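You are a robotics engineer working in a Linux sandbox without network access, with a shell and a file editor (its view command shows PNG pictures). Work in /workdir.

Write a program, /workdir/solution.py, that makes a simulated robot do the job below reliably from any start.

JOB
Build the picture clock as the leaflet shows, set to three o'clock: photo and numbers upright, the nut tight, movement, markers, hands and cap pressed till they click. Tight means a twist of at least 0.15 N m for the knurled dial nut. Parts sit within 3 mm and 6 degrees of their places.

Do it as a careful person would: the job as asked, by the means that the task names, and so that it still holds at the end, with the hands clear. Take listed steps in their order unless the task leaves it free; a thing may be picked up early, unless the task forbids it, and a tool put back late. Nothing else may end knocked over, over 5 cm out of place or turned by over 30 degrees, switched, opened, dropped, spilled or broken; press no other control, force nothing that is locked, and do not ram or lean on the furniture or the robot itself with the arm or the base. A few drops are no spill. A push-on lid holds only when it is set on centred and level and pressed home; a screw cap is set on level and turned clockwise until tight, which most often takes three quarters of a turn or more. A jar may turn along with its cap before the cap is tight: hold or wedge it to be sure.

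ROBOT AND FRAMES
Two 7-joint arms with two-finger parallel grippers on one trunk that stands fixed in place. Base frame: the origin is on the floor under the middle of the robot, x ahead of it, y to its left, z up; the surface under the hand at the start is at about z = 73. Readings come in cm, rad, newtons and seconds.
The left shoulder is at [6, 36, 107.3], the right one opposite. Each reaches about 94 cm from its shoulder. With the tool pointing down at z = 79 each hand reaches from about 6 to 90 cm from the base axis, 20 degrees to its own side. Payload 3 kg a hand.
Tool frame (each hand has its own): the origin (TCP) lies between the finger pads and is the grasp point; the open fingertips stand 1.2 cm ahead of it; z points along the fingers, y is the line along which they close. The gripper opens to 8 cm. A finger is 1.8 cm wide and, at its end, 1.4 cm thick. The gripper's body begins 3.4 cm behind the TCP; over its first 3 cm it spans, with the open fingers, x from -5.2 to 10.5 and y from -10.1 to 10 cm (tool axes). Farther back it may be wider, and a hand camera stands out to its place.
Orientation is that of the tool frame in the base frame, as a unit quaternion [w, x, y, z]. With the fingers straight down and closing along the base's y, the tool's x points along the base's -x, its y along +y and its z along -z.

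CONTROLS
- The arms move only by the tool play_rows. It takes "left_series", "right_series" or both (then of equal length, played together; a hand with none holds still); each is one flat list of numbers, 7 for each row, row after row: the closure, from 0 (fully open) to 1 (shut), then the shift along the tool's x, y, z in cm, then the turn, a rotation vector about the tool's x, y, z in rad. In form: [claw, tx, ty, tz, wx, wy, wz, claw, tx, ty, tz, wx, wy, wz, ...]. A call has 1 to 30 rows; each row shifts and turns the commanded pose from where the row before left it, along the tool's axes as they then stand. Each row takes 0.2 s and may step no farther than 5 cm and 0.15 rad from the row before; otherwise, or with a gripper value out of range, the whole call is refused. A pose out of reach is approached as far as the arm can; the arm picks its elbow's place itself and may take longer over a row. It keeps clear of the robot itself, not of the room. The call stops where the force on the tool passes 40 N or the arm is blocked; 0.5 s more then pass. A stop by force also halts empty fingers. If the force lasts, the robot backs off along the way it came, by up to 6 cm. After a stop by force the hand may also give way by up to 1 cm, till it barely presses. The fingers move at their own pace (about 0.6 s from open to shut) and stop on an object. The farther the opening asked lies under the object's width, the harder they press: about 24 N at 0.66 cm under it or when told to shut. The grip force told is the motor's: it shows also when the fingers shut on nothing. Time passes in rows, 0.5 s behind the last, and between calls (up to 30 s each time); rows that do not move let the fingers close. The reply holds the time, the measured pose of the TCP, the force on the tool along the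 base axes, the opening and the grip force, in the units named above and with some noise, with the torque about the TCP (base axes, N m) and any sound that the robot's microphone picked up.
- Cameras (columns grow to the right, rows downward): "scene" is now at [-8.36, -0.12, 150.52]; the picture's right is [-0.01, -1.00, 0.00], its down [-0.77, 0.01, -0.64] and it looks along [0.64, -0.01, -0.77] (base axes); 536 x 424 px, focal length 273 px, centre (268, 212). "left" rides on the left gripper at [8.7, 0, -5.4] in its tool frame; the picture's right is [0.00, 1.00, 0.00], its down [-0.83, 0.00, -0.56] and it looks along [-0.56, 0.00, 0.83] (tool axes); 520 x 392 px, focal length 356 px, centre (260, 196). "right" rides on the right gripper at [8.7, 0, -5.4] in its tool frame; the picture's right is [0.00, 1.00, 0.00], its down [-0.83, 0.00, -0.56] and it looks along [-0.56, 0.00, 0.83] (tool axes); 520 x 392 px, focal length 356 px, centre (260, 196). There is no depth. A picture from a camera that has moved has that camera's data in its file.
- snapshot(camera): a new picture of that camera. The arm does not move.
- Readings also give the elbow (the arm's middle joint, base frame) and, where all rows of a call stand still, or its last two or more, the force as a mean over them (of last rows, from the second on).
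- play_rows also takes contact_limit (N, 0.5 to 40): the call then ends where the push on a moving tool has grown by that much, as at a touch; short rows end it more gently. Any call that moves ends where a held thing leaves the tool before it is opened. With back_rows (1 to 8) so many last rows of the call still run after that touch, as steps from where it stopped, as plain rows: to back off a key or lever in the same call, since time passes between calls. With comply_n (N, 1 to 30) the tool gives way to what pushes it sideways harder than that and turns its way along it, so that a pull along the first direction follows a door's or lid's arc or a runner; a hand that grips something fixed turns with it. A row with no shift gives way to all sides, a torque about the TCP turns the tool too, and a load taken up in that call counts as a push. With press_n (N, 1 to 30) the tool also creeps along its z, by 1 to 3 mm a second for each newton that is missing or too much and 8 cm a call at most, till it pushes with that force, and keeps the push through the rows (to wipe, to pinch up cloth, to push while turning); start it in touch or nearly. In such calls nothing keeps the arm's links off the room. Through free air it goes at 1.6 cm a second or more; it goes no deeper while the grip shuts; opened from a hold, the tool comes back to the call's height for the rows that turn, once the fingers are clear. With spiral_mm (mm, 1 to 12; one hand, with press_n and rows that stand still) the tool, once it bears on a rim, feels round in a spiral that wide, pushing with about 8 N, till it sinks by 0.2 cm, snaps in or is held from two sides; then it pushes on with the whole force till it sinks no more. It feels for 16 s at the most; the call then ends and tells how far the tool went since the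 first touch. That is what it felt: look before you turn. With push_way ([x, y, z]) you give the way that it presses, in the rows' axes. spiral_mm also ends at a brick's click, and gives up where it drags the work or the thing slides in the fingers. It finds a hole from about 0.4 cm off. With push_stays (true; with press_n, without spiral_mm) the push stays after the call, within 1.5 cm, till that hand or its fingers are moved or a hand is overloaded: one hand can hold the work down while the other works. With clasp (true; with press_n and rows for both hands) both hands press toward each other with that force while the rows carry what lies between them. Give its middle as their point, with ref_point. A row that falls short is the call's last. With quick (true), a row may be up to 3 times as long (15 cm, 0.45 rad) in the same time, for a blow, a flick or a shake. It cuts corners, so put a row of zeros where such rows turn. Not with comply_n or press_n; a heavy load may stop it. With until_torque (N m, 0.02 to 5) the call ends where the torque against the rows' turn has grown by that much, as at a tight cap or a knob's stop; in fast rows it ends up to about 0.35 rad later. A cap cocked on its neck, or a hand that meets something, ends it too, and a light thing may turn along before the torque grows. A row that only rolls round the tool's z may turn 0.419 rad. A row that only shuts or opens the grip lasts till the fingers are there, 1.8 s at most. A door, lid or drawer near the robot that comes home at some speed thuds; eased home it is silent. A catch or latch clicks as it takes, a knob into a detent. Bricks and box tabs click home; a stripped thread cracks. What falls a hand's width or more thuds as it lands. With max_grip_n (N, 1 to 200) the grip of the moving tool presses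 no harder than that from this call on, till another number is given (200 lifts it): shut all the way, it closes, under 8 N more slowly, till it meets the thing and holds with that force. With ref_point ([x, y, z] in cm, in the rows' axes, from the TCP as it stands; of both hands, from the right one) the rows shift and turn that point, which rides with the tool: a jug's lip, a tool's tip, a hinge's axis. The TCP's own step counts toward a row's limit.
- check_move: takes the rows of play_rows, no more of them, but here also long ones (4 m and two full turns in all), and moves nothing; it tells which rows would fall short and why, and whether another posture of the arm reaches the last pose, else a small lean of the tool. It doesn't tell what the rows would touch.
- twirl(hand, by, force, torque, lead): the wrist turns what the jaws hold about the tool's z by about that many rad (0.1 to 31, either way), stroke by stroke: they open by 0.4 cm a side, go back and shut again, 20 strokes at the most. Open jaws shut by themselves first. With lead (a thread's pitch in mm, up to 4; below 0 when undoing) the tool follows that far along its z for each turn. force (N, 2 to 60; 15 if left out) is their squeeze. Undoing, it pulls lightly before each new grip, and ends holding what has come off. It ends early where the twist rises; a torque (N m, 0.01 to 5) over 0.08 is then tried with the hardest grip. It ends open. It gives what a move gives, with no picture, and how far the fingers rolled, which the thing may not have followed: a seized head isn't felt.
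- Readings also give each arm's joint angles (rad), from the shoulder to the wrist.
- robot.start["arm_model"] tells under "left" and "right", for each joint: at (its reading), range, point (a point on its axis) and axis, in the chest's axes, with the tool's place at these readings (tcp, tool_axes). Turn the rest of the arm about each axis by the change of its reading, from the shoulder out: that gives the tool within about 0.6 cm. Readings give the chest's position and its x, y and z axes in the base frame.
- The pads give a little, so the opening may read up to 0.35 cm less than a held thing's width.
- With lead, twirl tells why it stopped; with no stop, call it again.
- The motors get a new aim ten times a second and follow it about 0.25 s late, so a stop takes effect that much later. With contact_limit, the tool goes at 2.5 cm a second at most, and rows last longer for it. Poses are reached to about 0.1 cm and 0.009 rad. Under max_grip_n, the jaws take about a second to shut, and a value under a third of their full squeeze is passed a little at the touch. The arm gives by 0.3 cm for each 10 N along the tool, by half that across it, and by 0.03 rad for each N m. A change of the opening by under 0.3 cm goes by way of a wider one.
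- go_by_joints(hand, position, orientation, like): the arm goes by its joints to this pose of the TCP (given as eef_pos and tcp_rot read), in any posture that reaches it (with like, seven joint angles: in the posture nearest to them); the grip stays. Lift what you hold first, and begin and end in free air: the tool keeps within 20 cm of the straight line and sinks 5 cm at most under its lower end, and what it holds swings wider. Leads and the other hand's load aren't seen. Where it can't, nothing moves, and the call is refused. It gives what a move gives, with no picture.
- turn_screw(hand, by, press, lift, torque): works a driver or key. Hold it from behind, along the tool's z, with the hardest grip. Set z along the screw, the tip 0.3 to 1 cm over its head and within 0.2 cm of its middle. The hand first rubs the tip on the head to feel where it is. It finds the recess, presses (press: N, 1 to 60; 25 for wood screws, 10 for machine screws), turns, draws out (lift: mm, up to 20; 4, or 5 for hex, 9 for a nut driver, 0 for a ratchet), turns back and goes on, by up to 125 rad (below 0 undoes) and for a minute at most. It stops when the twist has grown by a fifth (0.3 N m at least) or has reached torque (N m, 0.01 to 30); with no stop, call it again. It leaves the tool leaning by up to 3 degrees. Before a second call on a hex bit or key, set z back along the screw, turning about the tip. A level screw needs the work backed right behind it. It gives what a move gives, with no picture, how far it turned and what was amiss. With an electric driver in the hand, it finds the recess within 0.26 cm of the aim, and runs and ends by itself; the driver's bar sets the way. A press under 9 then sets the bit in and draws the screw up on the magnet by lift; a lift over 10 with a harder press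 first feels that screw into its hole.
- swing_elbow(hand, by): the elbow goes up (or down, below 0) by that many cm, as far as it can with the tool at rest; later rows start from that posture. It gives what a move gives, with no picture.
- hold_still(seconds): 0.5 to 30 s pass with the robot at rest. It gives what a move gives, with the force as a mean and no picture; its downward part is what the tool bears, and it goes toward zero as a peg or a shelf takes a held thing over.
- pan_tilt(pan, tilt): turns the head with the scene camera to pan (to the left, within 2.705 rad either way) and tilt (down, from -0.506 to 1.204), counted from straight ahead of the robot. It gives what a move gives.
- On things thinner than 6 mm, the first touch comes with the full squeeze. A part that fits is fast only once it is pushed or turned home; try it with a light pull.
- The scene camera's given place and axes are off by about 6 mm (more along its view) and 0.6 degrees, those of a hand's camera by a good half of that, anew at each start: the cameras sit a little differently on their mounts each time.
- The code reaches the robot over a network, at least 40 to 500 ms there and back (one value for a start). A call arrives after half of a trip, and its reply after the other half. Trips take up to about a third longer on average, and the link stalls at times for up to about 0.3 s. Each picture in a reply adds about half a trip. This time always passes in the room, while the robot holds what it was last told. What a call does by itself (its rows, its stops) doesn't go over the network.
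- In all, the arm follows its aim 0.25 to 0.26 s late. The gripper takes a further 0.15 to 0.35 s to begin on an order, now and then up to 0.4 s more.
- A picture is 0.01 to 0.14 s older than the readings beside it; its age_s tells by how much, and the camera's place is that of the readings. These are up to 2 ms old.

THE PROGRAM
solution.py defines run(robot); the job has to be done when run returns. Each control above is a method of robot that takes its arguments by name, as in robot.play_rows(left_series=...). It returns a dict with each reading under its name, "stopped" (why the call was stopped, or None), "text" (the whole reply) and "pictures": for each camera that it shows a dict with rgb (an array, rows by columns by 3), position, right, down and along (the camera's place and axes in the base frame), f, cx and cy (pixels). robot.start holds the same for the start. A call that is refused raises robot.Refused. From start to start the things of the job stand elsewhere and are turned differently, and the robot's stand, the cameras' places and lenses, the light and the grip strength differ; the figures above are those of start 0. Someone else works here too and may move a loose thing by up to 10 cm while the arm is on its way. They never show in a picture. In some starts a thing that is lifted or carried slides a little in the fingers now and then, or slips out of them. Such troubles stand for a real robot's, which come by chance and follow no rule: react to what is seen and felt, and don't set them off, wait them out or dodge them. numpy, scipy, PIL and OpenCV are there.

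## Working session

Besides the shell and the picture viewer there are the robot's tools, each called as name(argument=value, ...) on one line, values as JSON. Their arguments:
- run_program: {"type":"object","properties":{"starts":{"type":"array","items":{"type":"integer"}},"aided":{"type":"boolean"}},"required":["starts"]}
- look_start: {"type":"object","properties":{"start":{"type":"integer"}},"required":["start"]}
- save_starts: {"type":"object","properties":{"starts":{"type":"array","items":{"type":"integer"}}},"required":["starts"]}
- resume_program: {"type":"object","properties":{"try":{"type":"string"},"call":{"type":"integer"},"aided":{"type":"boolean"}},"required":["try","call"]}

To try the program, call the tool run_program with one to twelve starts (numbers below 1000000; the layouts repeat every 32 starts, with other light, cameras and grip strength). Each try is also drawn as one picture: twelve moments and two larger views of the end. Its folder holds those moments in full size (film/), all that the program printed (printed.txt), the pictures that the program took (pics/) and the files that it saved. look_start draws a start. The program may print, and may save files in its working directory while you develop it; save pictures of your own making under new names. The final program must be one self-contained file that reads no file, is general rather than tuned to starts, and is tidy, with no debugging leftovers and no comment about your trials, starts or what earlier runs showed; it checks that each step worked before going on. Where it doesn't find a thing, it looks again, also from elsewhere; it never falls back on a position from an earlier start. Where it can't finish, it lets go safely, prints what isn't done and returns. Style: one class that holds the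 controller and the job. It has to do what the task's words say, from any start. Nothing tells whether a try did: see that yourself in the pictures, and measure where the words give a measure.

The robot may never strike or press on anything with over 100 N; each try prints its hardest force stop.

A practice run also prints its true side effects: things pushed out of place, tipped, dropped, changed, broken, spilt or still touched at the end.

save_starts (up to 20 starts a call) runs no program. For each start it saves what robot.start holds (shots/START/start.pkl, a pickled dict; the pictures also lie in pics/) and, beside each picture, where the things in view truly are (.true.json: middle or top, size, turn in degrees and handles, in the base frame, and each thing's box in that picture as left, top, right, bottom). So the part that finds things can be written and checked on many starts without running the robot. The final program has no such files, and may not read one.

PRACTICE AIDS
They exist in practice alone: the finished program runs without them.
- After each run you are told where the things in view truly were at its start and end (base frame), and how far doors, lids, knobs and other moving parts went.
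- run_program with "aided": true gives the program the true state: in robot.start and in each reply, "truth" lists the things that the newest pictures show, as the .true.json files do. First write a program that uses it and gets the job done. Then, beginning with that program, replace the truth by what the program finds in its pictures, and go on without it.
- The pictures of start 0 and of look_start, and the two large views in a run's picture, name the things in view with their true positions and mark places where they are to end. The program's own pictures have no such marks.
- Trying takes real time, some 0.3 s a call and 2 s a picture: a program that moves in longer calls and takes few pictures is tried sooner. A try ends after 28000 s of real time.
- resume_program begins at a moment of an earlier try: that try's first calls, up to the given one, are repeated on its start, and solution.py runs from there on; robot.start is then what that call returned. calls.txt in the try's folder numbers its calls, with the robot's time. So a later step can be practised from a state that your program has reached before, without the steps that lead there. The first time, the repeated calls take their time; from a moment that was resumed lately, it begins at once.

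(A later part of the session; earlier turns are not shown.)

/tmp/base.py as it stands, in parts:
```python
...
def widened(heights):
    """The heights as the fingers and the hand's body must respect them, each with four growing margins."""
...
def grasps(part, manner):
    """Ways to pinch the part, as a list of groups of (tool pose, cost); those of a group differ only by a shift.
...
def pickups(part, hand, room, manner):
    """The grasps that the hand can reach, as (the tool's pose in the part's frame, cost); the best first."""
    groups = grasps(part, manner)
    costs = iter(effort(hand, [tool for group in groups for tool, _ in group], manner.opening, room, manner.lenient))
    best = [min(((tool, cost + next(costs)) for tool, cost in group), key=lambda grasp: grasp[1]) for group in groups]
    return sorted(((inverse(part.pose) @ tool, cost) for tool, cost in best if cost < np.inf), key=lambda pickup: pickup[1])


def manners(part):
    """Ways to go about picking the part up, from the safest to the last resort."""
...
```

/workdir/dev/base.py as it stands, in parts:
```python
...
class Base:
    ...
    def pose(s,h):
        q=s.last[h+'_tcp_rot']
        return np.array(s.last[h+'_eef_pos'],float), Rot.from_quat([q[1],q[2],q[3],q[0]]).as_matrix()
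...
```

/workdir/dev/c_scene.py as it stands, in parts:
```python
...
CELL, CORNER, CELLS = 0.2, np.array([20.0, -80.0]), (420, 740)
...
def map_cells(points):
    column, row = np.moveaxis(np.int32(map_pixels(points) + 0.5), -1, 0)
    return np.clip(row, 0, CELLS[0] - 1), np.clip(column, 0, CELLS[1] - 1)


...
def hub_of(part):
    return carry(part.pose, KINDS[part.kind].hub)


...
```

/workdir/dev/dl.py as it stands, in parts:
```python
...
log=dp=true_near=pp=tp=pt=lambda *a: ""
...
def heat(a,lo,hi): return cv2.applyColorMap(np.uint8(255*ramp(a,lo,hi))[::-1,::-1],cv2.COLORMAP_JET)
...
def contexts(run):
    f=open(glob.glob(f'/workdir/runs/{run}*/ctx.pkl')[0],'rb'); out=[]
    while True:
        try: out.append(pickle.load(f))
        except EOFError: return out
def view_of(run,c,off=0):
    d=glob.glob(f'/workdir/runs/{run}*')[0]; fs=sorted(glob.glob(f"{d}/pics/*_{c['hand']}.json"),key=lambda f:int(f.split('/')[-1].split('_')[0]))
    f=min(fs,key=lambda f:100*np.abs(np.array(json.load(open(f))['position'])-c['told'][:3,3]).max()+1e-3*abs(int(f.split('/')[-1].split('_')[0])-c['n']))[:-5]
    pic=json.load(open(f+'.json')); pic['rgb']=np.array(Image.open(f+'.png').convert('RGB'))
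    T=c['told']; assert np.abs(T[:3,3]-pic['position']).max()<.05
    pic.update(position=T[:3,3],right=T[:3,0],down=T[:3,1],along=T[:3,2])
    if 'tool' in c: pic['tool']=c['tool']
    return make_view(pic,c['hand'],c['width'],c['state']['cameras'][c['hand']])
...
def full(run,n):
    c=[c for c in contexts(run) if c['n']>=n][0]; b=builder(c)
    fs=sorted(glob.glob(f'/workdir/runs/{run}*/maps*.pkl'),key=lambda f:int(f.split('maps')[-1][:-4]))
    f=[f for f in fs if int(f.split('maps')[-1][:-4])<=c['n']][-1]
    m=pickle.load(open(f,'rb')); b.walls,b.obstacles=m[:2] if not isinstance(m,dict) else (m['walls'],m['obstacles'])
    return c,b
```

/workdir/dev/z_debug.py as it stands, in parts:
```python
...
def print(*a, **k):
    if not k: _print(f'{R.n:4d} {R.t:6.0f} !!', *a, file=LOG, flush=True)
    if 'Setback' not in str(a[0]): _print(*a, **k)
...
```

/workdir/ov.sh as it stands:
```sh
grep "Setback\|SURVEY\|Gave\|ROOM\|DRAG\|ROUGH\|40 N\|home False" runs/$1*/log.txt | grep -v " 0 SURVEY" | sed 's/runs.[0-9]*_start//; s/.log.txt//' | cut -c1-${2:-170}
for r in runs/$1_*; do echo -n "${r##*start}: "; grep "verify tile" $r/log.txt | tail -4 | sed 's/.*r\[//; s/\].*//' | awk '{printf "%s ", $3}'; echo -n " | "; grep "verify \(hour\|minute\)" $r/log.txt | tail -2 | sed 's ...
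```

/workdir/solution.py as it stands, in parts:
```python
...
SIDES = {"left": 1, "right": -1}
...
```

run_program(starts=[343,344,345,346,347,348,349,350,351,352,354])

```text
start 343: the program ran to its end; ended at 1364 s after 758 calls; force stops 0; side effects: none; picture: runs/045_start343/film.png
truly, at the start (base frame, cm): square clock case middle [64.3, -13.0, 74.8], turned -90.0 degrees; lake photo dial middle [47.6, -38.7, 73.7], turned -146.0 degrees; clock movement middle [72.8, -49.6, 76.1], turned -166.0 degrees; knurled dial nut middle [63.6, -40.2, 73.4], turned 139.0 degrees; number twelve tile middle [61.7, 0.3, 73.8], turned -98.0 degrees; number three tile middle [74.4, 19.3, 73.8], turned 129.0 degrees; number six tile middle [47.4, 18.6, 73.8], turned 40.0 degrees; number nine tile middle [82.0, 12.1, 73.8], turned -2.0 degrees; round hour stud middle [68.0, -28.6, 73.8], turned -164.0 degrees; round hour stud middle [74.3, 2.3, 73.8], turned 6.0 degrees; round hour stud middle [76.0, 23.9, 73.8], turned -3.0 degrees; round hour stud middle [61.0, 15.2, 74.7], turned 118.0 degrees; short hour hand middle [64.8, -52.5, 73.4], turned -59.0 degrees; long minute hand middle [47.4, -22.4, 73.4], turned -91.0 degrees; domed center cap middle [74.7, -41.8, 73.6], turned -136.0 degrees; marker rack middle [61.0, 12.5, 73.8], turned -90.0 degrees
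truly, at the end (base frame, cm): square clock case middle [63.9, -13.8, 74.8], turned -93.0 degrees; lake photo dial middle [62.6, -13.7, 76.0], turned -93.0 degrees; clock movement middle [61.9, -13.7, 76.7], turned -93.0 degrees; knurled dial nut middle [62.6, -13.7, 77.1], turned 142.0 degrees; number twelve tile middle [70.4, -14.1, 76.7], turned -93.0 degrees; number three tile middle [62.2, -21.5, 76.7], turned -92.0 degrees; number six tile middle [54.8, -13.4, 76.7], turned -92.0 degrees; number nine tile middle [62.9, -5.9, 76.7], turned -92.0 degrees; round hour stud middle [70.2, -18.6, 76.7], turned 147.0 degrees; round hour stud middle [70.6, -9.6, 76.7], turned 165.0 degrees; round hour stud middle [57.7, -21.3, 76.7], turned -153.0 degrees; round hour stud middle [67.4, -6.2, 76.7], turned 102.0 degrees; round hour stud middle [54.6, -17.9, 76.7], turned 107.0 degrees; round hour stud middle [66.7, -21.7, 76.7], turned 88.0 degrees; round hour stud middle [58.5, -5.7, 76.7], turned -138.0 degrees; round hour stud middle [55.0, -8.9, 76.7], turned 176.0 degrees
The clock is built and set to three o'clock.

start 344: the program ran to its end; ended at 1247 s after 757 calls; force stops 0; side effects: none; picture: runs/045_start344/film.png
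truly, at the start (base frame, cm): square clock case middle [66.7, -5.0, 74.8], turned -92.0 degrees; lake photo dial middle [40.1, -2.4, 73.7], turned -174.0 degrees; clock movement middle [55.2, -27.0, 76.1], turned 148.0 degrees; knurled dial nut middle [69.0, -30.7, 73.4], turned 135.0 degrees; number twelve tile middle [76.8, 14.9, 73.8], turned 144.0 degrees; number three tile middle [66.6, 30.6, 74.7], turned -90.0 degrees; number six tile middle [77.4, 27.7, 73.8], turned -146.0 degrees; number nine tile middle [82.6, 34.3, 73.8], turned -55.0 degrees; round hour stud middle [49.9, 12.3, 73.8], turned 177.0 degrees; round hour stud middle [49.3, 18.0, 73.8], turned -145.0 degrees; round hour stud middle [55.4, 14.4, 74.7], turned -90.0 degrees; round hour stud middle [50.5, 7.6, 73.8], turned -174.0 degrees; round hour stud middle [56.2, 38.4, 73.8], turned 39.0 degrees; round hour stud middle [61.1, 35.9, 73.8], turned -3.0 degrees; round hour stud middle [78.0, 8.6, 73.8], turned -47.0 degrees; short hour hand middle [75.7, -37.4, 73.4], turned 158.0 degrees
truly, at the end (base frame, cm): square clock case middle [66.8, -4.9, 74.8], turned -90.0 degrees; lake photo dial middle [65.6, -5.0, 76.0], turned -90.0 degrees; clock movement middle [64.8, -4.9, 76.7], turned -90.0 degrees; knurled dial nut middle [65.5, -4.9, 77.1], turned 156.0 degrees; number twelve tile middle [73.3, -4.9, 76.7], turned -90.0 degrees; number three tile middle [65.5, -12.7, 76.7], turned -90.0 degrees; number six tile middle [57.7, -4.9, 76.7], turned -89.0 degrees; number nine tile middle [65.5, 2.9, 76.7], turned -91.0 degrees; round hour stud middle [73.3, -0.4, 76.7], turned -167.0 degrees; round hour stud middle [61.0, 2.9, 76.7], turned -62.0 degrees; round hour stud middle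 [61.0, -12.7, 76.7], turned 167.0 degrees; round hour stud middle [70.0, -12.7, 76.7], turned 172.0 degrees; round hour stud middle [57.7, -9.4, 76.7], turned 129.0 degrees; round hour stud middle [73.3, -9.4, 76.7], turned 53.0 degrees; round hour stud middle [70.0, 2.9, 76.7], turned -49.0 degrees; round hour stud middle [57.7, -0.4, 76.7], turned -152.0 degrees
The clock is built and set to three o'clock.

start 345: the program ran to its end; ended at 1101 s after 637 calls; force stops 0; side effects: none; picture: runs/045_start345/film.png
truly, at the start (base frame, cm): square clock case middle [70.1, -17.3, 74.8], turned -90.0 degrees; lake photo dial middle [50.9, -29.3, 73.7], turned -87.0 degrees; clock movement middle [49.8, -49.6, 76.1], turned -120.0 degrees; knurled dial nut middle [59.3, -40.5, 73.4], turned -130.0 degrees; number twelve tile middle [50.0, -9.5, 73.8], turned -87.0 degrees; number three tile middle [43.7, -6.4, 73.8], turned 143.0 degrees; number six tile middle [86.7, 15.0, 73.8], turned -122.0 degrees; number nine tile middle [79.5, 9.0, 73.8], turned 129.0 degrees; round hour stud middle [77.9, -3.3, 73.8], turned -63.0 degrees; short hour hand middle [77.2, -46.3, 73.4], turned -24.0 degrees; long minute hand middle [72.1, -59.6, 73.4], turned -112.0 degrees; domed center cap middle [63.1, -46.7, 73.6], turned 120.0 degrees; drip pan middle [57.0, 49.5, 73.5], turned -90.0 degrees; finial foot middle [57.0, 40.5, 73.9], turned -90.0 degrees; three-rod base middle [70.0, 61.5, 82.0], turned -90.0 degrees; ball bead middle [66.0, 40.5, 74.4], turned -90.0 degrees
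truly, at the end (base frame, cm): square clock case middle [69.8, -17.4, 74.8], turned -91.0 degrees; lake photo dial middle [68.6, -17.4, 76.0], turned -91.0 degrees; clock movement middle [67.9, -17.4, 76.7], turned -91.0 degrees; knurled dial nut middle [68.6, -17.4, 77.1], turned -127.0 degrees; number twelve tile middle [76.4, -17.5, 76.7], turned -90.0 degrees; number three tile middle [68.5, -25.2, 76.7], turned -91.0 degrees; number six tile middle [60.8, -17.3, 76.7], turned -90.0 degrees; number nine tile middle [68.6, -9.6, 76.7], turned -91.0 degrees; round hour stud middle [60.8, -12.8, 76.7], turned 50.0 degrees; round hour stud middle [64.1, -9.5, 76.7], turned 38.0 degrees; round hour stud middle [60.7, -21.8, 76.7], turned 42.0 degrees; round hour stud middle [76.3, -22.0, 76.7], turned 146.0 degrees; round hour stud middle [73.0, -25.2, 76.7], turned -126.0 degrees; round hour stud middle [76.4, -13.0, 76.7], turned -84.0 degrees; round hour stud middle [73.1, -9.6, 76.7], turned -57.0 degrees; round hour stud middle [64.0, -25.1, 76.7], turned -57.0 degrees
The clock is built and set to three o'clock.

start 346: the program ran to its end; ended at 1089 s after 640 calls; force stops 0; side effects: none; picture: runs/045_start346/film.png
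truly, at the start (base frame, cm): square clock case middle [69.9, -19.2, 74.8], turned -87.0 degrees; lake photo dial middle [68.7, -40.4, 73.7], turned -66.0 degrees; clock movement middle [82.4, -49.5, 76.1], turned 157.0 degrees; knurled dial nut middle [66.1, -61.1, 73.4], turned 135.0 degrees; number twelve tile middle [47.6, 1.8, 73.8], turned -85.0 degrees; number three tile middle [80.8, 22.1, 73.8], turned 72.0 degrees; number six tile middle [79.7, 9.9, 73.8], turned -167.0 degrees; number nine tile middle [50.9, 13.4, 73.8], turned 116.0 degrees; round hour stud middle [54.0, -6.2, 73.8], turned 124.0 degrees; round hour stud middle [55.0, -30.5, 73.8], turned -36.0 degrees; round hour stud middle [43.6, 6.4, 73.8], turned -96.0 degrees; round hour stud middle [48.1, -13.9, 73.8], turned -92.0 degrees; round hour stud middle [54.5, -26.4, 73.8], turned 54.0 degrees; round hour stud middle [53.0, -12.7, 73.8], turned 68.0 degrees; round hour stud middle [77.9, 4.9, 73.8], turned -12.0 degrees; round hour stud middle [78.7, 2.7, 73.8], turned 8.0 degrees
truly, at the end (base frame, cm): square clock case middle [69.5, -19.3, 74.8], turned -87.0 degrees; lake photo dial middle [68.2, -19.4, 76.0], turned -87.0 degrees; clock movement middle [67.5, -19.4, 76.7], turned -87.0 degrees; knurled dial nut middle [68.2, -19.4, 77.1], turned 153.0 degrees; number twelve tile middle [47.6, 1.8, 73.8], turned -85.0 degrees; number six tile middle [60.4, -19.8, 76.7], turned -87.0 degrees; number nine tile middle [67.9, -11.6, 76.7], turned -87.0 degrees; round hour stud middle [54.0, -6.2, 73.8], turned 124.0 degrees; round hour stud middle [55.0, -30.5, 73.8], turned -36.0 degrees; round hour stud middle [43.6, 6.4, 73.8], turned -96.0 degrees; round hour stud middle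 [48.1, -13.9, 73.8], turned -92.0 degrees; round hour stud middle [54.5, -26.4, 73.8], turned 54.0 degrees; round hour stud middle [53.0, -12.7, 73.8], turned 68.0 degrees; round hour stud middle [77.9, 4.9, 73.8], turned -12.0 degrees; round hour stud middle [78.7, 2.7, 73.8], turned 8.0 degrees; short hour hand middle [74.0, -54.8, 73.4], turned 73.0 degrees
Gave up on tile 3: its part is not to be found within reach. Not done: tile 3, tile 12, stud 1, stud 2, stud 3, stud 4, stud 5, stud 6, stud 7, stud 8, hour hand, minute hand, cap.

start 347: the program ran to its end; ended at 1120 s after 709 calls; force stops 0; side effects: none; picture: runs/045_start347/film.png
truly, at the start (base frame, cm): square clock case middle [64.3, -3.0, 74.8], turned -90.0 degrees; lake photo dial middle [60.2, -22.4, 73.7], turned 111.0 degrees; clock movement middle [67.6, -35.5, 76.1], turned -7.0 degrees; number twelve tile middle [76.8, 24.3, 73.8], turned -6.0 degrees; number three tile middle [66.6, 30.6, 74.7], turned -90.0 degrees; number six tile middle [45.4, -0.7, 73.8], turned -4.0 degrees; number nine tile middle [72.9, 16.9, 73.8], turned 7.0 degrees; round hour stud middle [82.5, 25.3, 73.8], turned 165.0 degrees; round hour stud middle [74.7, 34.9, 73.8], turned -96.0 degrees; round hour stud middle [64.4, 9.6, 73.8], turned 127.0 degrees; round hour stud middle [44.7, 8.1, 73.8], turned 56.0 degrees; round hour stud middle [44.5, 18.6, 73.8], turned 76.0 degrees; round hour stud middle [49.5, 19.9, 73.8], turned -10.0 degrees; short hour hand middle [70.6, -22.9, 73.4], turned 82.0 degrees; long minute hand middle [38.4, -33.2, 73.4], turned 16.0 degrees; domed center cap middle [70.7, -41.5, 73.6], turned 67.0 degrees
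truly, at the end (base frame, cm): square clock case middle [63.5, -3.0, 74.8], turned -90.0 degrees; lake photo dial middle [62.1, -3.0, 76.0], turned -90.0 degrees; knurled dial nut middle [62.2, -3.0, 77.1], turned -38.0 degrees; number twelve tile middle [70.0, -3.1, 76.7], turned -90.0 degrees; number three tile middle [62.1, -10.8, 76.7], turned -90.0 degrees; number six tile middle [54.4, -2.9, 76.7], turned -91.0 degrees; number nine tile middle [62.3, 4.8, 76.7], turned -90.0 degrees; round hour stud middle [57.6, -10.8, 76.7], turned -179.0 degrees; round hour stud middle [54.4, 1.6, 76.7], turned -82.0 degrees; round hour stud middle [54.4, -7.4, 76.7], turned 113.0 degrees; round hour stud middle [70.0, 1.4, 76.7], turned 55.0 degrees; round hour stud middle [70.0, -7.6, 76.7], turned 166.0 degrees; round hour stud middle [57.8, 4.8, 76.7], turned -173.0 degrees; round hour stud middle [66.6, -10.8, 76.7], turned -55.0 degrees; short hour hand middle [62.2, -4.6, 78.0], turned -90.0 degrees; long minute hand middle [64.8, -3.0, 78.9], turned -91.0 degrees
The clock is built and set to three o'clock.

start 348: the program ran to its end; ended at 1248 s after 673 calls; force stops 0; side effects: none; picture: runs/045_start348/film.png
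truly, at the start (base frame, cm): square clock case middle [68.5, -22.4, 74.8], turned -90.0 degrees; lake photo dial middle [61.8, -40.8, 73.7], turned 175.0 degrees; clock movement middle [51.5, -60.0, 76.1], turned 138.0 degrees; knurled dial nut middle [45.8, -48.8, 73.4], turned 162.0 degrees; number twelve tile middle [54.3, -3.8, 73.8], turned 4.0 degrees; number three tile middle [84.3, 13.4, 73.8], turned 13.0 degrees; number six tile middle [79.6, -0.7, 73.8], turned 117.0 degrees; number nine tile middle [82.9, -8.5, 73.8], turned 168.0 degrees; round hour stud middle [69.3, -9.9, 73.8], turned 86.0 degrees; round hour stud middle [54.4, -16.0, 73.8], turned 125.0 degrees; round hour stud middle [45.7, -10.9, 73.8], turned 66.0 degrees; round hour stud middle [49.0, -14.8, 73.8], turned -5.0 degrees; round hour stud middle [79.4, 14.3, 73.8], turned 62.0 degrees; round hour stud middle [61.9, 18.7, 73.8], turned 126.0 degrees; round hour stud middle [77.8, 4.4, 73.8], turned 115.0 degrees; long minute hand middle [74.6, -44.0, 73.4], turned -53.0 degrees
truly, at the end (base frame, cm): square clock case middle [68.3, -22.7, 74.8], turned -91.0 degrees; lake photo dial middle [67.0, -22.7, 76.0], turned -91.0 degrees; clock movement middle [66.3, -22.7, 76.7], turned -91.0 degrees; knurled dial nut middle [67.0, -22.7, 77.1], turned 122.0 degrees; number twelve tile middle [74.8, -22.9, 76.7], turned -91.0 degrees; number three tile middle [66.8, -30.5, 76.7], turned -91.0 degrees; number six tile middle [59.2, -22.5, 76.7], turned -92.0 degrees; number nine tile middle [67.2, -14.9, 76.7], turned -91.0 degrees; round hour stud middle [62.7, -14.8, 76.7], turned -7.0 degrees; round hour stud middle [74.9, -18.4, 76.7], turned -136.0 degrees; round hour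 stud middle [62.3, -30.4, 76.7], turned 82.0 degrees; round hour stud middle [71.3, -30.6, 76.7], turned -64.0 degrees; round hour stud middle [59.3, -18.0, 76.7], turned 71.0 degrees; round hour stud middle [59.1, -27.0, 76.7], turned 153.0 degrees; round hour stud middle [74.7, -27.4, 76.7], turned 16.0 degrees; round hour stud middle [71.7, -15.0, 76.7], turned 83.0 degrees
The clock is built and set to three o'clock.

start 349: the program ran to its end; ended at 1400 s after 773 calls; force stops 0; side effects: none; picture: runs/045_start349/film.png
truly, at the start (base frame, cm): square clock case middle [65.7, -8.5, 74.8], turned -89.0 degrees; lake photo dial middle [43.5, -12.2, 73.7], turned -20.0 degrees; clock movement middle [57.1, -48.3, 76.1], turned 137.0 degrees; knurled dial nut middle [53.1, -28.8, 73.4], turned 57.0 degrees; number twelve tile middle [73.5, 18.1, 73.8], turned -106.0 degrees; number three tile middle [57.3, 7.6, 73.8], turned 88.0 degrees; number six tile middle [37.5, 11.0, 73.8], turned -51.0 degrees; number nine tile middle [60.9, 5.7, 73.8], turned 165.0 degrees; round hour stud middle [49.5, 32.8, 73.8], turned 126.0 degrees; round hour stud middle [74.6, 25.2, 73.8], turned 165.0 degrees; round hour stud middle [53.3, 7.8, 73.8], turned 178.0 degrees; round hour stud middle [74.1, 8.2, 73.8], turned -19.0 degrees; round hour stud middle [69.4, 7.0, 73.8], turned 58.0 degrees; round hour stud middle [46.9, 30.3, 73.8], turned 2.0 degrees; short hour hand middle [82.6, -35.7, 73.4], turned 133.0 degrees; long minute hand middle [71.7, -29.5, 73.4], turned -119.0 degrees
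truly, at the end (base frame, cm): square clock case middle [65.2, -9.0, 74.8], turned -93.0 degrees; lake photo dial middle [63.9, -8.9, 76.0], turned -93.0 degrees; clock movement middle [63.2, -8.9, 76.7], turned -93.0 degrees; knurled dial nut middle [63.9, -8.9, 77.1], turned 94.0 degrees; number twelve tile middle [71.7, -9.4, 76.7], turned -93.0 degrees; number three tile middle [63.5, -16.7, 76.7], turned -94.0 degrees; number six tile middle [56.1, -8.5, 76.7], turned -93.0 degrees; number nine tile middle [64.4, -1.1, 76.7], turned -93.0 degrees; round hour stud middle [68.9, -1.4, 76.7], turned 159.0 degrees; round hour stud middle [56.4, -4.0, 76.7], turned 73.0 degrees; round hour stud middle [55.9, -13.0, 76.7], turned -152.0 degrees; round hour stud middle [59.9, -0.9, 76.7], turned -39.0 degrees; round hour stud middle [72.0, -4.9, 76.7], turned 86.0 degrees; round hour stud middle [59.0, -16.4, 76.7], turned -61.0 degrees; round hour stud middle [71.4, -13.9, 76.7], turned 24.0 degrees; round hour stud middle [68.0, -17.0, 76.7], turned 144.0 degrees
The clock is built and set to three o'clock.

start 350: the program ran to its end; ended at 1274 s after 718 calls; force stops 0; side effects: none; picture: runs/045_start350/film.png
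truly, at the start (base frame, cm): square clock case middle [69.3, -8.0, 74.8], turned -90.0 degrees; lake photo dial middle [68.1, -27.7, 73.7], turned -10.0 degrees; clock movement middle [59.9, -43.9, 76.1], turned 39.0 degrees; knurled dial nut middle [51.2, -9.5, 73.4], turned 7.0 degrees; number twelve tile middle [70.4, 35.3, 73.8], turned -88.0 degrees; number three tile middle [44.5, 19.8, 73.8], turned -175.0 degrees; number six tile middle [48.4, 4.4, 73.8], turned 103.0 degrees; number nine tile middle [79.6, 17.0, 73.8], turned -163.0 degrees; round hour stud middle [83.1, 12.3, 73.8], turned 99.0 degrees; round hour stud middle [61.6, 30.9, 73.8], turned 39.0 degrees; round hour stud middle [46.6, 11.7, 73.8], turned 77.0 degrees; round hour stud middle [48.7, -5.0, 73.8], turned -18.0 degrees; round hour stud middle [49.7, -0.4, 73.8], turned 6.0 degrees; round hour stud middle [78.7, 5.0, 73.8], turned -121.0 degrees; round hour stud middle [83.4, 8.1, 73.8], turned -148.0 degrees; round hour stud middle [79.6, -25.9, 73.8], turned -81.0 degrees
truly, at the end (base frame, cm): square clock case middle [69.0, -7.8, 74.8], turned -91.0 degrees; lake photo dial middle [67.8, -7.8, 76.0], turned -91.0 degrees; knurled dial nut middle [67.7, -7.8, 77.1], turned -13.0 degrees; number twelve tile middle [75.5, -7.9, 76.7], turned -91.0 degrees; number three tile middle [67.6, -15.6, 76.7], turned -91.0 degrees; number six tile middle [59.9, -7.7, 76.7], turned -91.0 degrees; number nine tile middle [67.9, 0.0, 76.7], turned -91.0 degrees; round hour stud middle [75.6, -3.4, 76.7], turned 22.0 degrees; round hour stud middle [72.3, 0.0, 76.7], turned -24.0 degrees; round hour stud middle [72.1, -15.6, 76.7], turned -65.0 degrees; round hour stud middle [59.9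, -12.2, 76.7], turned 33.0 degrees; round hour stud middle [63.4, 0.1, 76.7], turned -166.0 degrees; round hour stud middle [75.5, -12.4, 76.7], turned -165.0 degrees; round hour stud middle [63.1, -15.5, 76.7], turned -66.0 degrees; short hour hand middle [67.7, -9.4, 78.0], turned -90.0 degrees; long minute hand middle [70.4, -7.8, 78.9], turned -90.0 degrees
The clock is built and set to three o'clock.

start 351: the program ran to its end; ended at 1107 s after 722 calls; force stops 0; side effects: none; picture: runs/045_start351/film.png
truly, at the start (base frame, cm): square clock case middle [64.3, -3.0, 74.8], turned -90.0 degrees; lake photo dial middle [39.8, -11.7, 73.7], turned 148.0 degrees; clock movement middle [74.1, -24.8, 76.1], turned 8.0 degrees; knurled dial nut middle [65.5, -45.0, 73.4], turned -57.0 degrees; number twelve tile middle [76.8, 28.2, 73.8], turned 159.0 degrees; number three tile middle [85.0, 21.6, 73.8], turned 144.0 degrees; number six tile middle [40.4, 10.7, 73.8], turned 124.0 degrees; number nine tile middle [47.5, 13.4, 73.8], turned 96.0 degrees; round hour stud middle [76.7, 32.9, 73.8], turned -55.0 degrees; round hour stud middle [72.6, 14.0, 73.8], turned 150.0 degrees; round hour stud middle [71.9, 24.1, 73.8], turned 23.0 degrees; round hour stud middle [40.7, 3.0, 73.8], turned -59.0 degrees; round hour stud middle [62.6, 9.3, 73.8], turned -157.0 degrees; round hour stud middle [46.6, 31.8, 73.8], turned 32.0 degrees; round hour stud middle [78.2, 14.3, 73.8], turned -11.0 degrees; short hour hand middle [56.6, -41.8, 73.4], turned -87.0 degrees
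truly, at the end (base frame, cm): square clock case middle [64.0, -3.1, 74.8], turned -90.0 degrees; lake photo dial middle [62.7, -3.1, 76.0], turned -90.0 degrees; clock movement middle [62.0, -3.1, 76.7], turned -90.0 degrees; knurled dial nut middle [62.7, -3.1, 77.1], turned -39.0 degrees; number twelve tile middle [70.5, -3.1, 76.7], turned -90.0 degrees; number three tile middle [62.7, -10.9, 76.7], turned -90.0 degrees; number six tile middle [54.9, -3.1, 76.7], turned -91.0 degrees; number nine tile middle [62.7, 4.7, 76.7], turned -90.0 degrees; round hour stud middle [54.9, -7.6, 76.7], turned -26.0 degrees; round hour stud middle [67.2, 4.7, 76.7], turned 135.0 degrees; round hour stud middle [70.5, -7.6, 76.7], turned -52.0 degrees; round hour stud middle [70.5, 1.4, 76.7], turned -28.0 degrees; round hour stud middle [67.2, -10.9, 76.7], turned -131.0 degrees; round hour stud middle [58.2, -10.9, 76.7], turned 18.0 degrees; short hour hand middle [62.7, -4.7, 78.0], turned -90.0 degrees; long minute hand middle [65.4, -3.1, 78.9], turned -90.0 degrees
The clock is built and set to three o'clock.

start 352: the program ran to its end; ended at 1313 s after 668 calls; force stops 0; side effects: none; picture: runs/045_start352/film.png
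truly, at the start (base frame, cm): square clock case middle [65.3, -3.7, 74.8], turned 97.0 degrees; lake photo dial middle [79.2, -43.2, 73.7], turned 27.0 degrees; clock movement middle [73.3, -24.0, 76.1], turned 45.0 degrees; knurled dial nut middle [52.1, -33.0, 73.4], turned 45.0 degrees; number twelve tile middle [76.4, 20.7, 73.8], turned 66.0 degrees; number three tile middle [47.8, 17.7, 73.8], turned 157.0 degrees; number six tile middle [49.8, 8.0, 73.8], turned -4.0 degrees; number nine tile middle [71.4, 23.8, 73.8], turned -58.0 degrees; round hour stud middle [75.3, 11.1, 73.8], turned -85.0 degrees; round hour stud middle [80.1, 33.6, 73.8], turned -132.0 degrees; round hour stud middle [82.3, 22.9, 73.8], turned -112.0 degrees; round hour stud middle [71.6, 10.4, 73.8], turned 77.0 degrees; short hour hand middle [63.6, -27.5, 73.4], turned -112.0 degrees; long minute hand middle [40.6, -29.5, 73.4], turned 135.0 degrees; domed center cap middle [58.4, -35.9, 73.6], turned 178.0 degrees; marker rack middle [61.0, 22.5, 73.8], turned -90.0 degrees
truly, at the end (base frame, cm): square clock case middle [64.8, -3.8, 74.8], turned 97.0 degrees; lake photo dial middle [66.2, -3.6, 76.0], turned 97.0 degrees; knurled dial nut middle [66.1, -3.6, 77.1], turned 130.0 degrees; number twelve tile middle [58.4, -4.6, 76.7], turned 97.0 degrees; number three tile middle [65.2, 4.1, 76.7], turned 97.0 degrees; number six tile middle [73.9, -2.7, 76.7], turned 97.0 degrees; number nine tile middle [67.1, -11.4, 76.7], turned 97.0 degrees; round hour stud middle [69.6, 4.7, 76.7], turned 72.0 degrees; round hour stud middle [74.4, -7.1, 76.7], turned -142.0 degrees; round hour stud middle [58.9, -9.0, 76.7], turned -162.0 degrees; round hour stud middle [71.5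, -10.8, 76.7], turned 174.0 degrees; round hour stud middle [57.8, -0.1, 76.7], turned -52.0 degrees; round hour stud middle [62.6, -11.9, 76.7], turned -31.0 degrees; round hour stud middle [73.3, 1.8, 76.7], turned 70.0 degrees; round hour stud middle [60.7, 3.6, 76.7], turned -37.0 degrees; short hour hand middle [66.0, -2.0, 78.0], turned 96.0 degrees
The clock is built and set to three o'clock.

start 354: the program ran to its end; ended at 1616 s after 900 calls; force stops 0; side effects: none; picture: runs/045_start354/film.png
truly, at the start (base frame, cm): square clock case middle [69.3, -3.0, 74.8], turned -90.0 degrees; lake photo dial middle [53.3, -22.9, 73.7], turned -71.0 degrees; clock movement middle [88.1, -40.5, 76.1], turned 3.0 degrees; knurled dial nut middle [78.3, -21.3, 73.4], turned 69.0 degrees; number twelve tile middle [65.4, 9.8, 73.9], turned 26.0 degrees; number three tile middle [41.9, 10.1, 73.8], turned 24.0 degrees; number six tile middle [47.8, 16.5, 73.8], turned 150.0 degrees; number nine tile middle [79.7, 16.2, 73.8], turned 164.0 degrees; round hour stud middle [78.1, 23.6, 73.8], turned 159.0 degrees; round hour stud middle [55.8, 32.5, 73.8], turned 1.0 degrees; round hour stud middle [77.2, 12.1, 73.8], turned 170.0 degrees; round hour stud middle [47.7, 21.3, 73.8], turned -23.0 degrees; round hour stud middle [71.4, 36.5, 73.8], turned -99.0 degrees; round hour stud middle [87.8, 30.0, 73.8], turned 105.0 degrees; short hour hand middle [73.9, -31.1, 73.4], turned -56.0 degrees; long minute hand middle [62.5, -36.7, 73.4], turned -106.0 degrees
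truly, at the end (base frame, cm): square clock case middle [69.1, -3.0, 74.8], turned -90.0 degrees; lake photo dial middle [67.7, -3.1, 76.0], turned -90.0 degrees; knurled dial nut middle [67.8, -3.0, 77.1], turned 88.0 degrees; number twelve tile middle [75.6, -3.1, 76.7], turned -90.0 degrees; number three tile middle [67.7, -10.8, 76.7], turned -91.0 degrees; number six tile middle [60.0, -3.0, 76.7], turned -90.0 degrees; number nine tile middle [67.8, 4.8, 76.7], turned -89.0 degrees; round hour stud middle [75.6, -7.6, 76.7], turned 97.0 degrees; round hour stud middle [60.0, -7.5, 76.7], turned 83.0 degrees; round hour stud middle [75.6, 1.4, 76.7], turned -53.0 degrees; round hour stud middle [63.2, -10.8, 76.7], turned 88.0 degrees; round hour stud middle [72.2, -10.9, 76.7], turned -99.0 degrees; short hour hand middle [67.8, -4.7, 78.0], turned -90.0 degrees; long minute hand middle [70.4, -3.1, 78.9], turned -91.0 degrees; domed center cap middle [67.8, -3.0, 79.9], turned 152.0 degrees; candle cup middle [57.0, 39.5, 74.7], turned -90.0 degrees
The clock is built and set to three o'clock.
```

```bash
cd /workdir; head -32 runs/045_start346/log.txt | grep -v "go_by_joints\|calib" | cut -c1-200; awk '/STEP tile 3/{f=1} f' runs/045_start346/log.txt | grep -v "go_by_joints\|calib\|stud\[" | cut -c1-300 | head -50; bash ov.sh 045
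```

```text
   0      0 SURVEY
  71     93   case [68.70 -19.20 73.00 h-87.3 l0.0] rack [66.03 7.48 73.00 h-90.0 l0.0] cpu 22
  71     93     candle[66.04 24.48 73.00 h0.0 l0.0] m0.77
  71     93     candle[75.05 24.46 73.00 h0.0 l0.0] m0.68
  71     93     photo0[68.70 -40.35 73.00 h-66.2 l0.0] m0.80
  71     93     movement[82.18 -50.21 73.00 h157.4 l0.0] m0.81
  71     93     tile6[79.67 9.92 73.00 h-167.1 l0.0] m0.62
  71     93     tile12[47.65 1.85 73.00 h-85.4 l0.0] m0.64
  71     93     tile3[80.85 22.12 73.00 h72.7 l0.0] m0.55
  71     93     tile9[50.94 13.46 73.00 h115.9 l0.0] m0.65
  71     93     minute[43.71 -48.41 73.00 h55.7 l0.0] m0.71
  71     93     hour[73.59 -56.35 73.00 h73.9 l0.0] m0.68
  71     93     nut[66.10 -60.98 73.00 h0.5 l0.0] m0.67
  71     93     stud[78.86 2.69 73.00 h-1.8 l0.0] m0.55
  71     93     cap[78.14 4.95 73.80 h-177.1 l90.0] m0.56
  71     93     stud[54.59 -26.38 73.00 h-0.8 l0.0] m0.57
  71     93     stud[53.03 -12.66 73.00 h0.6 l0.0] m0.60
  71     93     stud[55.07 -30.46 73.00 h1.0 l0.0] m0.57
  71     93     stud[54.06 -6.09 73.00 h-1.3 l0.0] m0.61
  71     93     cap[42.68 -39.76 73.00 h0.7 l0.0] m0.58
  71     93     stud[48.07 -13.82 73.00 h1.3 l0.0] m0.57
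  71     93     stud[43.65 6.48 73.00 h-0.9 l0.0] m0.53
  71     93 STEP movement real 183 cpu 23
  74    101   choose movement[82.18 -50.21 73.00 h157.4 l0.0] m0.81 right    final cost 0.5 open 2.4 [82.18 -50.21 76.20 y-23 p-0] -> [68.70 -19.20 76.70 y93 p-0]
  77    108     play_rows {'contact_limit': 5} pos [82.19, -50.05, 78.96] F [0.0, 0.1, -0.5] w 2.43 
  78    108   inspect True movement[82.17 -50.14 73.00 h157.3 l0.0] m0.83 d[-0.01  0.07  0.  ] r[ 0.    0.   -0.07] 
  82    115     play_rows {'contact_limit': 4} pos [82.11, -50.21, 76.37] F [0.1, 0.0, 0.1] w 2.43 
  87    120   picked w True 1.13 bend [1.01] [-0.073, 1.138, -0.188, 1.016, 0.202, 1.011, 0.136]
  88    122     play_rows {} pos [80.72, -46.95, 85.88] F [-0.1, 0.8, -0.3] w 0.02 stopped in row 7 (right hand): the held thing left the tool; the commanded pose is now the measured one
  88    122 !! Setback: the part slipped out of the fingers
 318    565 STEP tile 3 real 751 cpu 39
 322    572   choose tile3[80.85 22.12 73.00 h72.7 l0.0] m0.55 left    aside cost 8.2 open 3.0 [80.74 21.74 75.56 y-107 p46] -> [38.01 -0.69 75.56 y-167 p46]
 325    580     play_rows {'contact_limit': 5} pos [80.77, 21.73, 78.17] F [0.5, -1.1, -0.6] w 2.97 
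 326    580   inspect True tile3[80.87 22.12 73.00 h72.1 l0.0] m0.83 d[0.02 0.   0.  ] r[ 0.    0.   -0.64] 
 328    584     play_rows {'contact_limit': 4} pos [80.8, 21.82, 75.65] F [-0.3, -0.1, -0.7] w 2.97 
 333    589   picked w True 2.51 bend [0.91] [0.433, 1.169, -0.143, 1.063, -0.766, 1.112, -1.091]
 333    589   lay [38.40 -0.60 73.00 h12.7 l0.0]
 334    595     play_rows {} pos [38.03, -0.65, 78.88] F [-0.3, 0.0, -0.6] w 0.03 stopped in row 26 (left hand): the held thing left the tool; the commanded pose is now the measured one heard: thud, thud
 334    595 !! Setback: the part slipped out of the fingers
 334    595 FREE
 335    596 STEP tile 3 real 782 cpu 40
 335    596   search [38.03 -0.65 78.88]
 341    603     new ['tile[24.47 5.19 74.27 h-1.2 l90.0] m0.37'] gone []
 345    613   choose tile[24.47 5.19 74.27 h-1.2 l90.0] m0.37 right    aside cost 3.9 open 3.8 [25.92 5.16 74.64 y179 p-32] -> [42.40 -6.45 74.58 y89 p49]
 348    622     play_rows {'contact_limit': 5} pos [25.93, 5.06, 77.21] F [0.5, 1.1, -0.3] w 3.82 
 349    622   inspect None tile[24.57 4.82 74.27 h-0.2 l90.0] m0.20 d[ 0.11 -0.37  0.  ] r[-0.   -0.    1.04] 
 349    622 !! Setback: the part is not where it was
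 349    622 FREE
 350    624 STEP tile 3 real 812 cpu 42
 350    624   search [25.82  4.82 74.27]
 358    637     new [] gone []
 366    648   sure tile12[47.65 1.85 73.00 h-85.4 l0.0] m0.64 -> tile12[47.65 1.85 73.00 h-85.4 l0.0] m0.64 
 366    648   search [56.56 65.42 73.4 ]
 375    665     new [] gone []
 375    665   search [ 85.91 -27.26  73.4 ]
 384    679     new [] gone []
 384    679   search [ 23.68 -21.26  73.8 ]
 393    694     new [] gone []
 393    694   search [23.68 -7.2  73.8 ]
 401    710     new [] gone []
 401    710   search [57.02 24.38 73.4 ]
 409    722     new [] gone []
 409    722   search [ 75.  -66.2]
 418    738     new [] gone []
 418    738   search [ 33.8 -62.4]
 426    753     new [] gone []
 426    753   search [ 91.6 -67.2]
 434    765     new [] gone []
 434    765   search [ 79.8 -20.2]
 442    776     new [] gone []
 442    776 SURVEY
 486    808   case [68.25 -19.38 73.00 h-87.4 l0.0] rack [66.03 7.48 73.00 h-90.0 l0.0] cpu 19
 486    808     tile12[47.65 1.85 73.00 h-85.4 l0.0] m0.64
 486    808     minute[43.71 -48.41 73.00 h55.7 l0.0] m0.71
 486    808     hour[73.59 -56.35 73.00 h73.9 l0.0] m0.68
 486    808     cap[78.14 4.95 73.80 h-177.1 l90.0] m0.56
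 486    808     cap[42.68 -39.76 73.00 h0.7 l0.0] m0.58
 486    808     candle[65.98 24.44 73.00 h0.0 l0.0] m0.81
 486    808     candle[74.94 24.44 73.00 h0.0 l0.0] m0.80
 494    838   sure tile12[47.65 1.85 73.00 h-85.4 l0.0] m0.64 -> tile12[47.65 1.85 73.00 h-85.4 l0.0] m0.64 
343: 402    777 !! Setback: the part slipped out of the fingers
343: 569   1051 !! Setback: the part slipped out of the fingers
343: 570   1052 !! Setback: the arm was stopped: stopped in row 1 (right hand): the held thing left the tool; the commanded pose is now the measured one
344:  76    105 !! Setback: the part is not where it was
344: 446    792 !! Setback: the part is not where it was
344: 458    810 !! Setback: the part is not where it was
346:  88    122 !! Setback: the part slipped out of the fingers
346: 127    173 !! Setback: the part is not where it was
346: 334    595 !! Setback: the part slipped out of the fingers
346: 349    622 !! Setback: the part is not where it was
346: 442    776 SURVEY
346: 535    930 SURVEY
346: 632   1072 !! Gave up on tile 3: its part is not to be found within reach. Not done: tile 3, tile 12, stud 1, stud 2, stud 3, stud 4, stud 5, stud 6, stud 7, stud 8,
350: 284    622   choose candle[65.96 34.55 73.00 h0.0 l0.0] m0.75 left ROOM   aside cost 8.1 open 3.4 [65.96 34.55 80.00 y-15 p-0] -> [62.49 35.48 80.00 y-15 p-0]
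350: 304    651 SURVEY
350: 351    721   choose tile12[70.40 35.36 73.00 h-87.8 l0.0] m0.66 left    ROUGH cost 4.5 open 4.0 [70.40 35.36 75.43 y-155 p11] -> [41.00 1.60 75.43 y-155 p11]
351: 139    194 !! Setback: the part slipped out of the fingers
351: 140    194 !! Setback: the arm was stopped: stopped in row 2 (right hand): the held thing left the tool; the commanded pose is now the measured one
351: 317    568 !! Setback: the part slipped out of the fingers
351: 673   1041 !! Setback: the part slipped out of the fingers
354: 312    652   choose tile12[65.10 10.25 73.44 h26.4 l48.7] m0.64 left    ROUGH cost 14.9 open 4.0 [65.52 9.41 74.35 y-79 p0] -> [43.16 -0.41 74.35 y-169 p0]
354: 409    819 !! Setback: the part slipped out of the fingers
354: 670   1234   choose stud[89.02 30.11 73.34 h-175.9 l63.0] m0.56 left    ROUGH cost 15.7 open 3.0 [87.58 30.18 74.63 y-18 p-28] -> [44.07 1.44 74.63 y-108 p-28]
343: 0.18 0.23 0.07 -0.23  | 0.27 (0.68) 0.46 (0.7)  | snaps 18
344: -0.83 0.5 0.2 -0.44  | 0.01 (0.66) 0.07 (0.65)  | snaps 18
345: 0.07 0.53 -0.84 0.58  | 0.48 (0.64) -0.02 (0.63)  | snaps 18
346: -0.09 0.  |  | snaps 5
347: -1.53 -0.25 0.39 0.47  | 0.52 (0.59) -0.06 (0.57)  | snaps 18
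348: 0.15 -0.27 0.06 -0.21  | -0.76 (0.62) 0.19 (0.62)  | snaps 18
349: 0.22 0.29 -0.07 0.22  | 0.54 (0.6) 1.57 (0.6)  | snaps 18
350: -0.29 0.16 0.37 -0.21  | -0.23 (0.61) 0.95 (0.6)  | snaps 18
351: 0.05 -0.72 0.21 0.47  | -0.03 (0.58) 0.41 (0.62)  | snaps 18
352: -0.11 -0.16 -0.07 -0.17  | -1.38 (0.63) -0.76 (0.59)  | snaps 18
354: 1.05 0.14 -0.32 0.3  | -0.07 (0.64) -0.51 (0.64)  | snaps 18
```

```bash
cd /workdir; cat > dev/q83.py <<'E'
exec(open('/workdir/dev/dl.py').read())
run='045_start346'
n=[int(l.split()[0]) for l in open(f'/workdir/runs/{run}/log.txt') if 'STEP tile 3' in l][0]
c,b=full(run,n+1)
part=min([p for p in b.loose if p.kind=='tile'],key=lambda p:np.hypot(*(p.pose[:2,3]-(80.8,22.1))));print(vars(part))
step=b.steps[len(b.fitted)]
heights=b.heights(part); room=widened(heights)
H=heat(heights,0,12); i,j=map_cells(hub_of(part)); cv2.circle(H,(int(CELLS[1]-1-j),int(CELLS[0]-1-i)),6,(255,255,255),1)
V=[view_of(run,k) for k in contexts(run) if n<k['n']<n+25][:2]
cv2.imwrite('/workdir/v/a.png',np.hstack([cv2.resize(H[0:262,80:400],None,fx=3,fy=3,interpolation=0)[:784],np.vstack([v.rgb[...,::-1] for v in V])]))
for m in manners(part):
    print(vars(m),len(grasps(part,m)),[len(pickups(part,h,room,m,b.failures)) for h in SIDES])
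E
timeout 300 python dev/q83.py
```

```text
{'kind': 'tile', 'pose': array([[ 0.297, -0.955,  0.   , 80.854],
       [ 0.955,  0.297,  0.   , 22.119],
       [ 0.   ,  0.   ,  1.   , 73.   ],
       [ 0.   ,  0.   ,  0.   ,  1.   ]]), 'merit': np.float64(0.5481820190547976), 'width': 1.4050915241241455, 'clicked': False, 'number': 3, 'inspected': False, 'layings': 0}
{'opening': 3.8, 'lenient': False, 'rough': False, 'aside': 0, 'drags': False} 40 [0, 0]
{'opening': 3.1, 'lenient': False, 'rough': False, 'aside': 0, 'drags': False} 40 [0, 0]
{'opening': 2.95, 'lenient': True, 'rough': False, 'aside': 0, 'drags': False} 40 [1, 0]
{'opening': 4.0, 'lenient': True, 'rough': True, 'aside': 0, 'drags': False} 480 [34, 0]
{'opening': 3.6, 'lenient': True, 'rough': True, 'aside': 0, 'drags': False} 200 [12, 0]
{'opening': 3.2, 'lenient': True, 'rough': True, 'aside': 0, 'drags': False} 120 [4, 0]
{'opening': 4.5, 'lenient': False, 'rough': True, 'aside': 1, 'drags': False} 240 [3, 0]
{'opening': 4.5, 'lenient': False, 'rough': True, 'aside': -1, 'drags': False} 240 [6, 0]
{'opening': 6, 'lenient': False, 'rough': True, 'aside': 1, 'drags': False} 240 [2, 0]
{'opening': 6, 'lenient': False, 'rough': True, 'aside': -1, 'drags': False} 240 [4, 0]
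{'opening': 8, 'lenient': False, 'rough': True, 'aside': 1, 'drags': False} 240 [6, 0]
{'opening': 8, 'lenient': False, 'rough': True, 'aside': -1, 'drags': False} 240 [7, 0]
{'opening': 4.5, 'lenient': True, 'rough': True, 'aside': 1, 'drags': False} 480 [26, 0]
{'opening': 4.5, 'lenient': True, 'rough': True, 'aside': -1, 'drags': False} 480 [27, 0]
{'opening': 6, 'lenient': True, 'rough': True, 'aside': 1, 'drags': False} 480 [29, 0]
{'opening': 6, 'lenient': True, 'rough': True, 'aside': -1, 'drags': False} 480 [24, 0]
{'opening': 8, 'lenient': True, 'rough': True, 'aside': 1, 'drags': False} 480 [33, 0]
{'opening': 8, 'lenient': True, 'rough': True, 'aside': -1, 'drags': False} 480 [36, 0]
```

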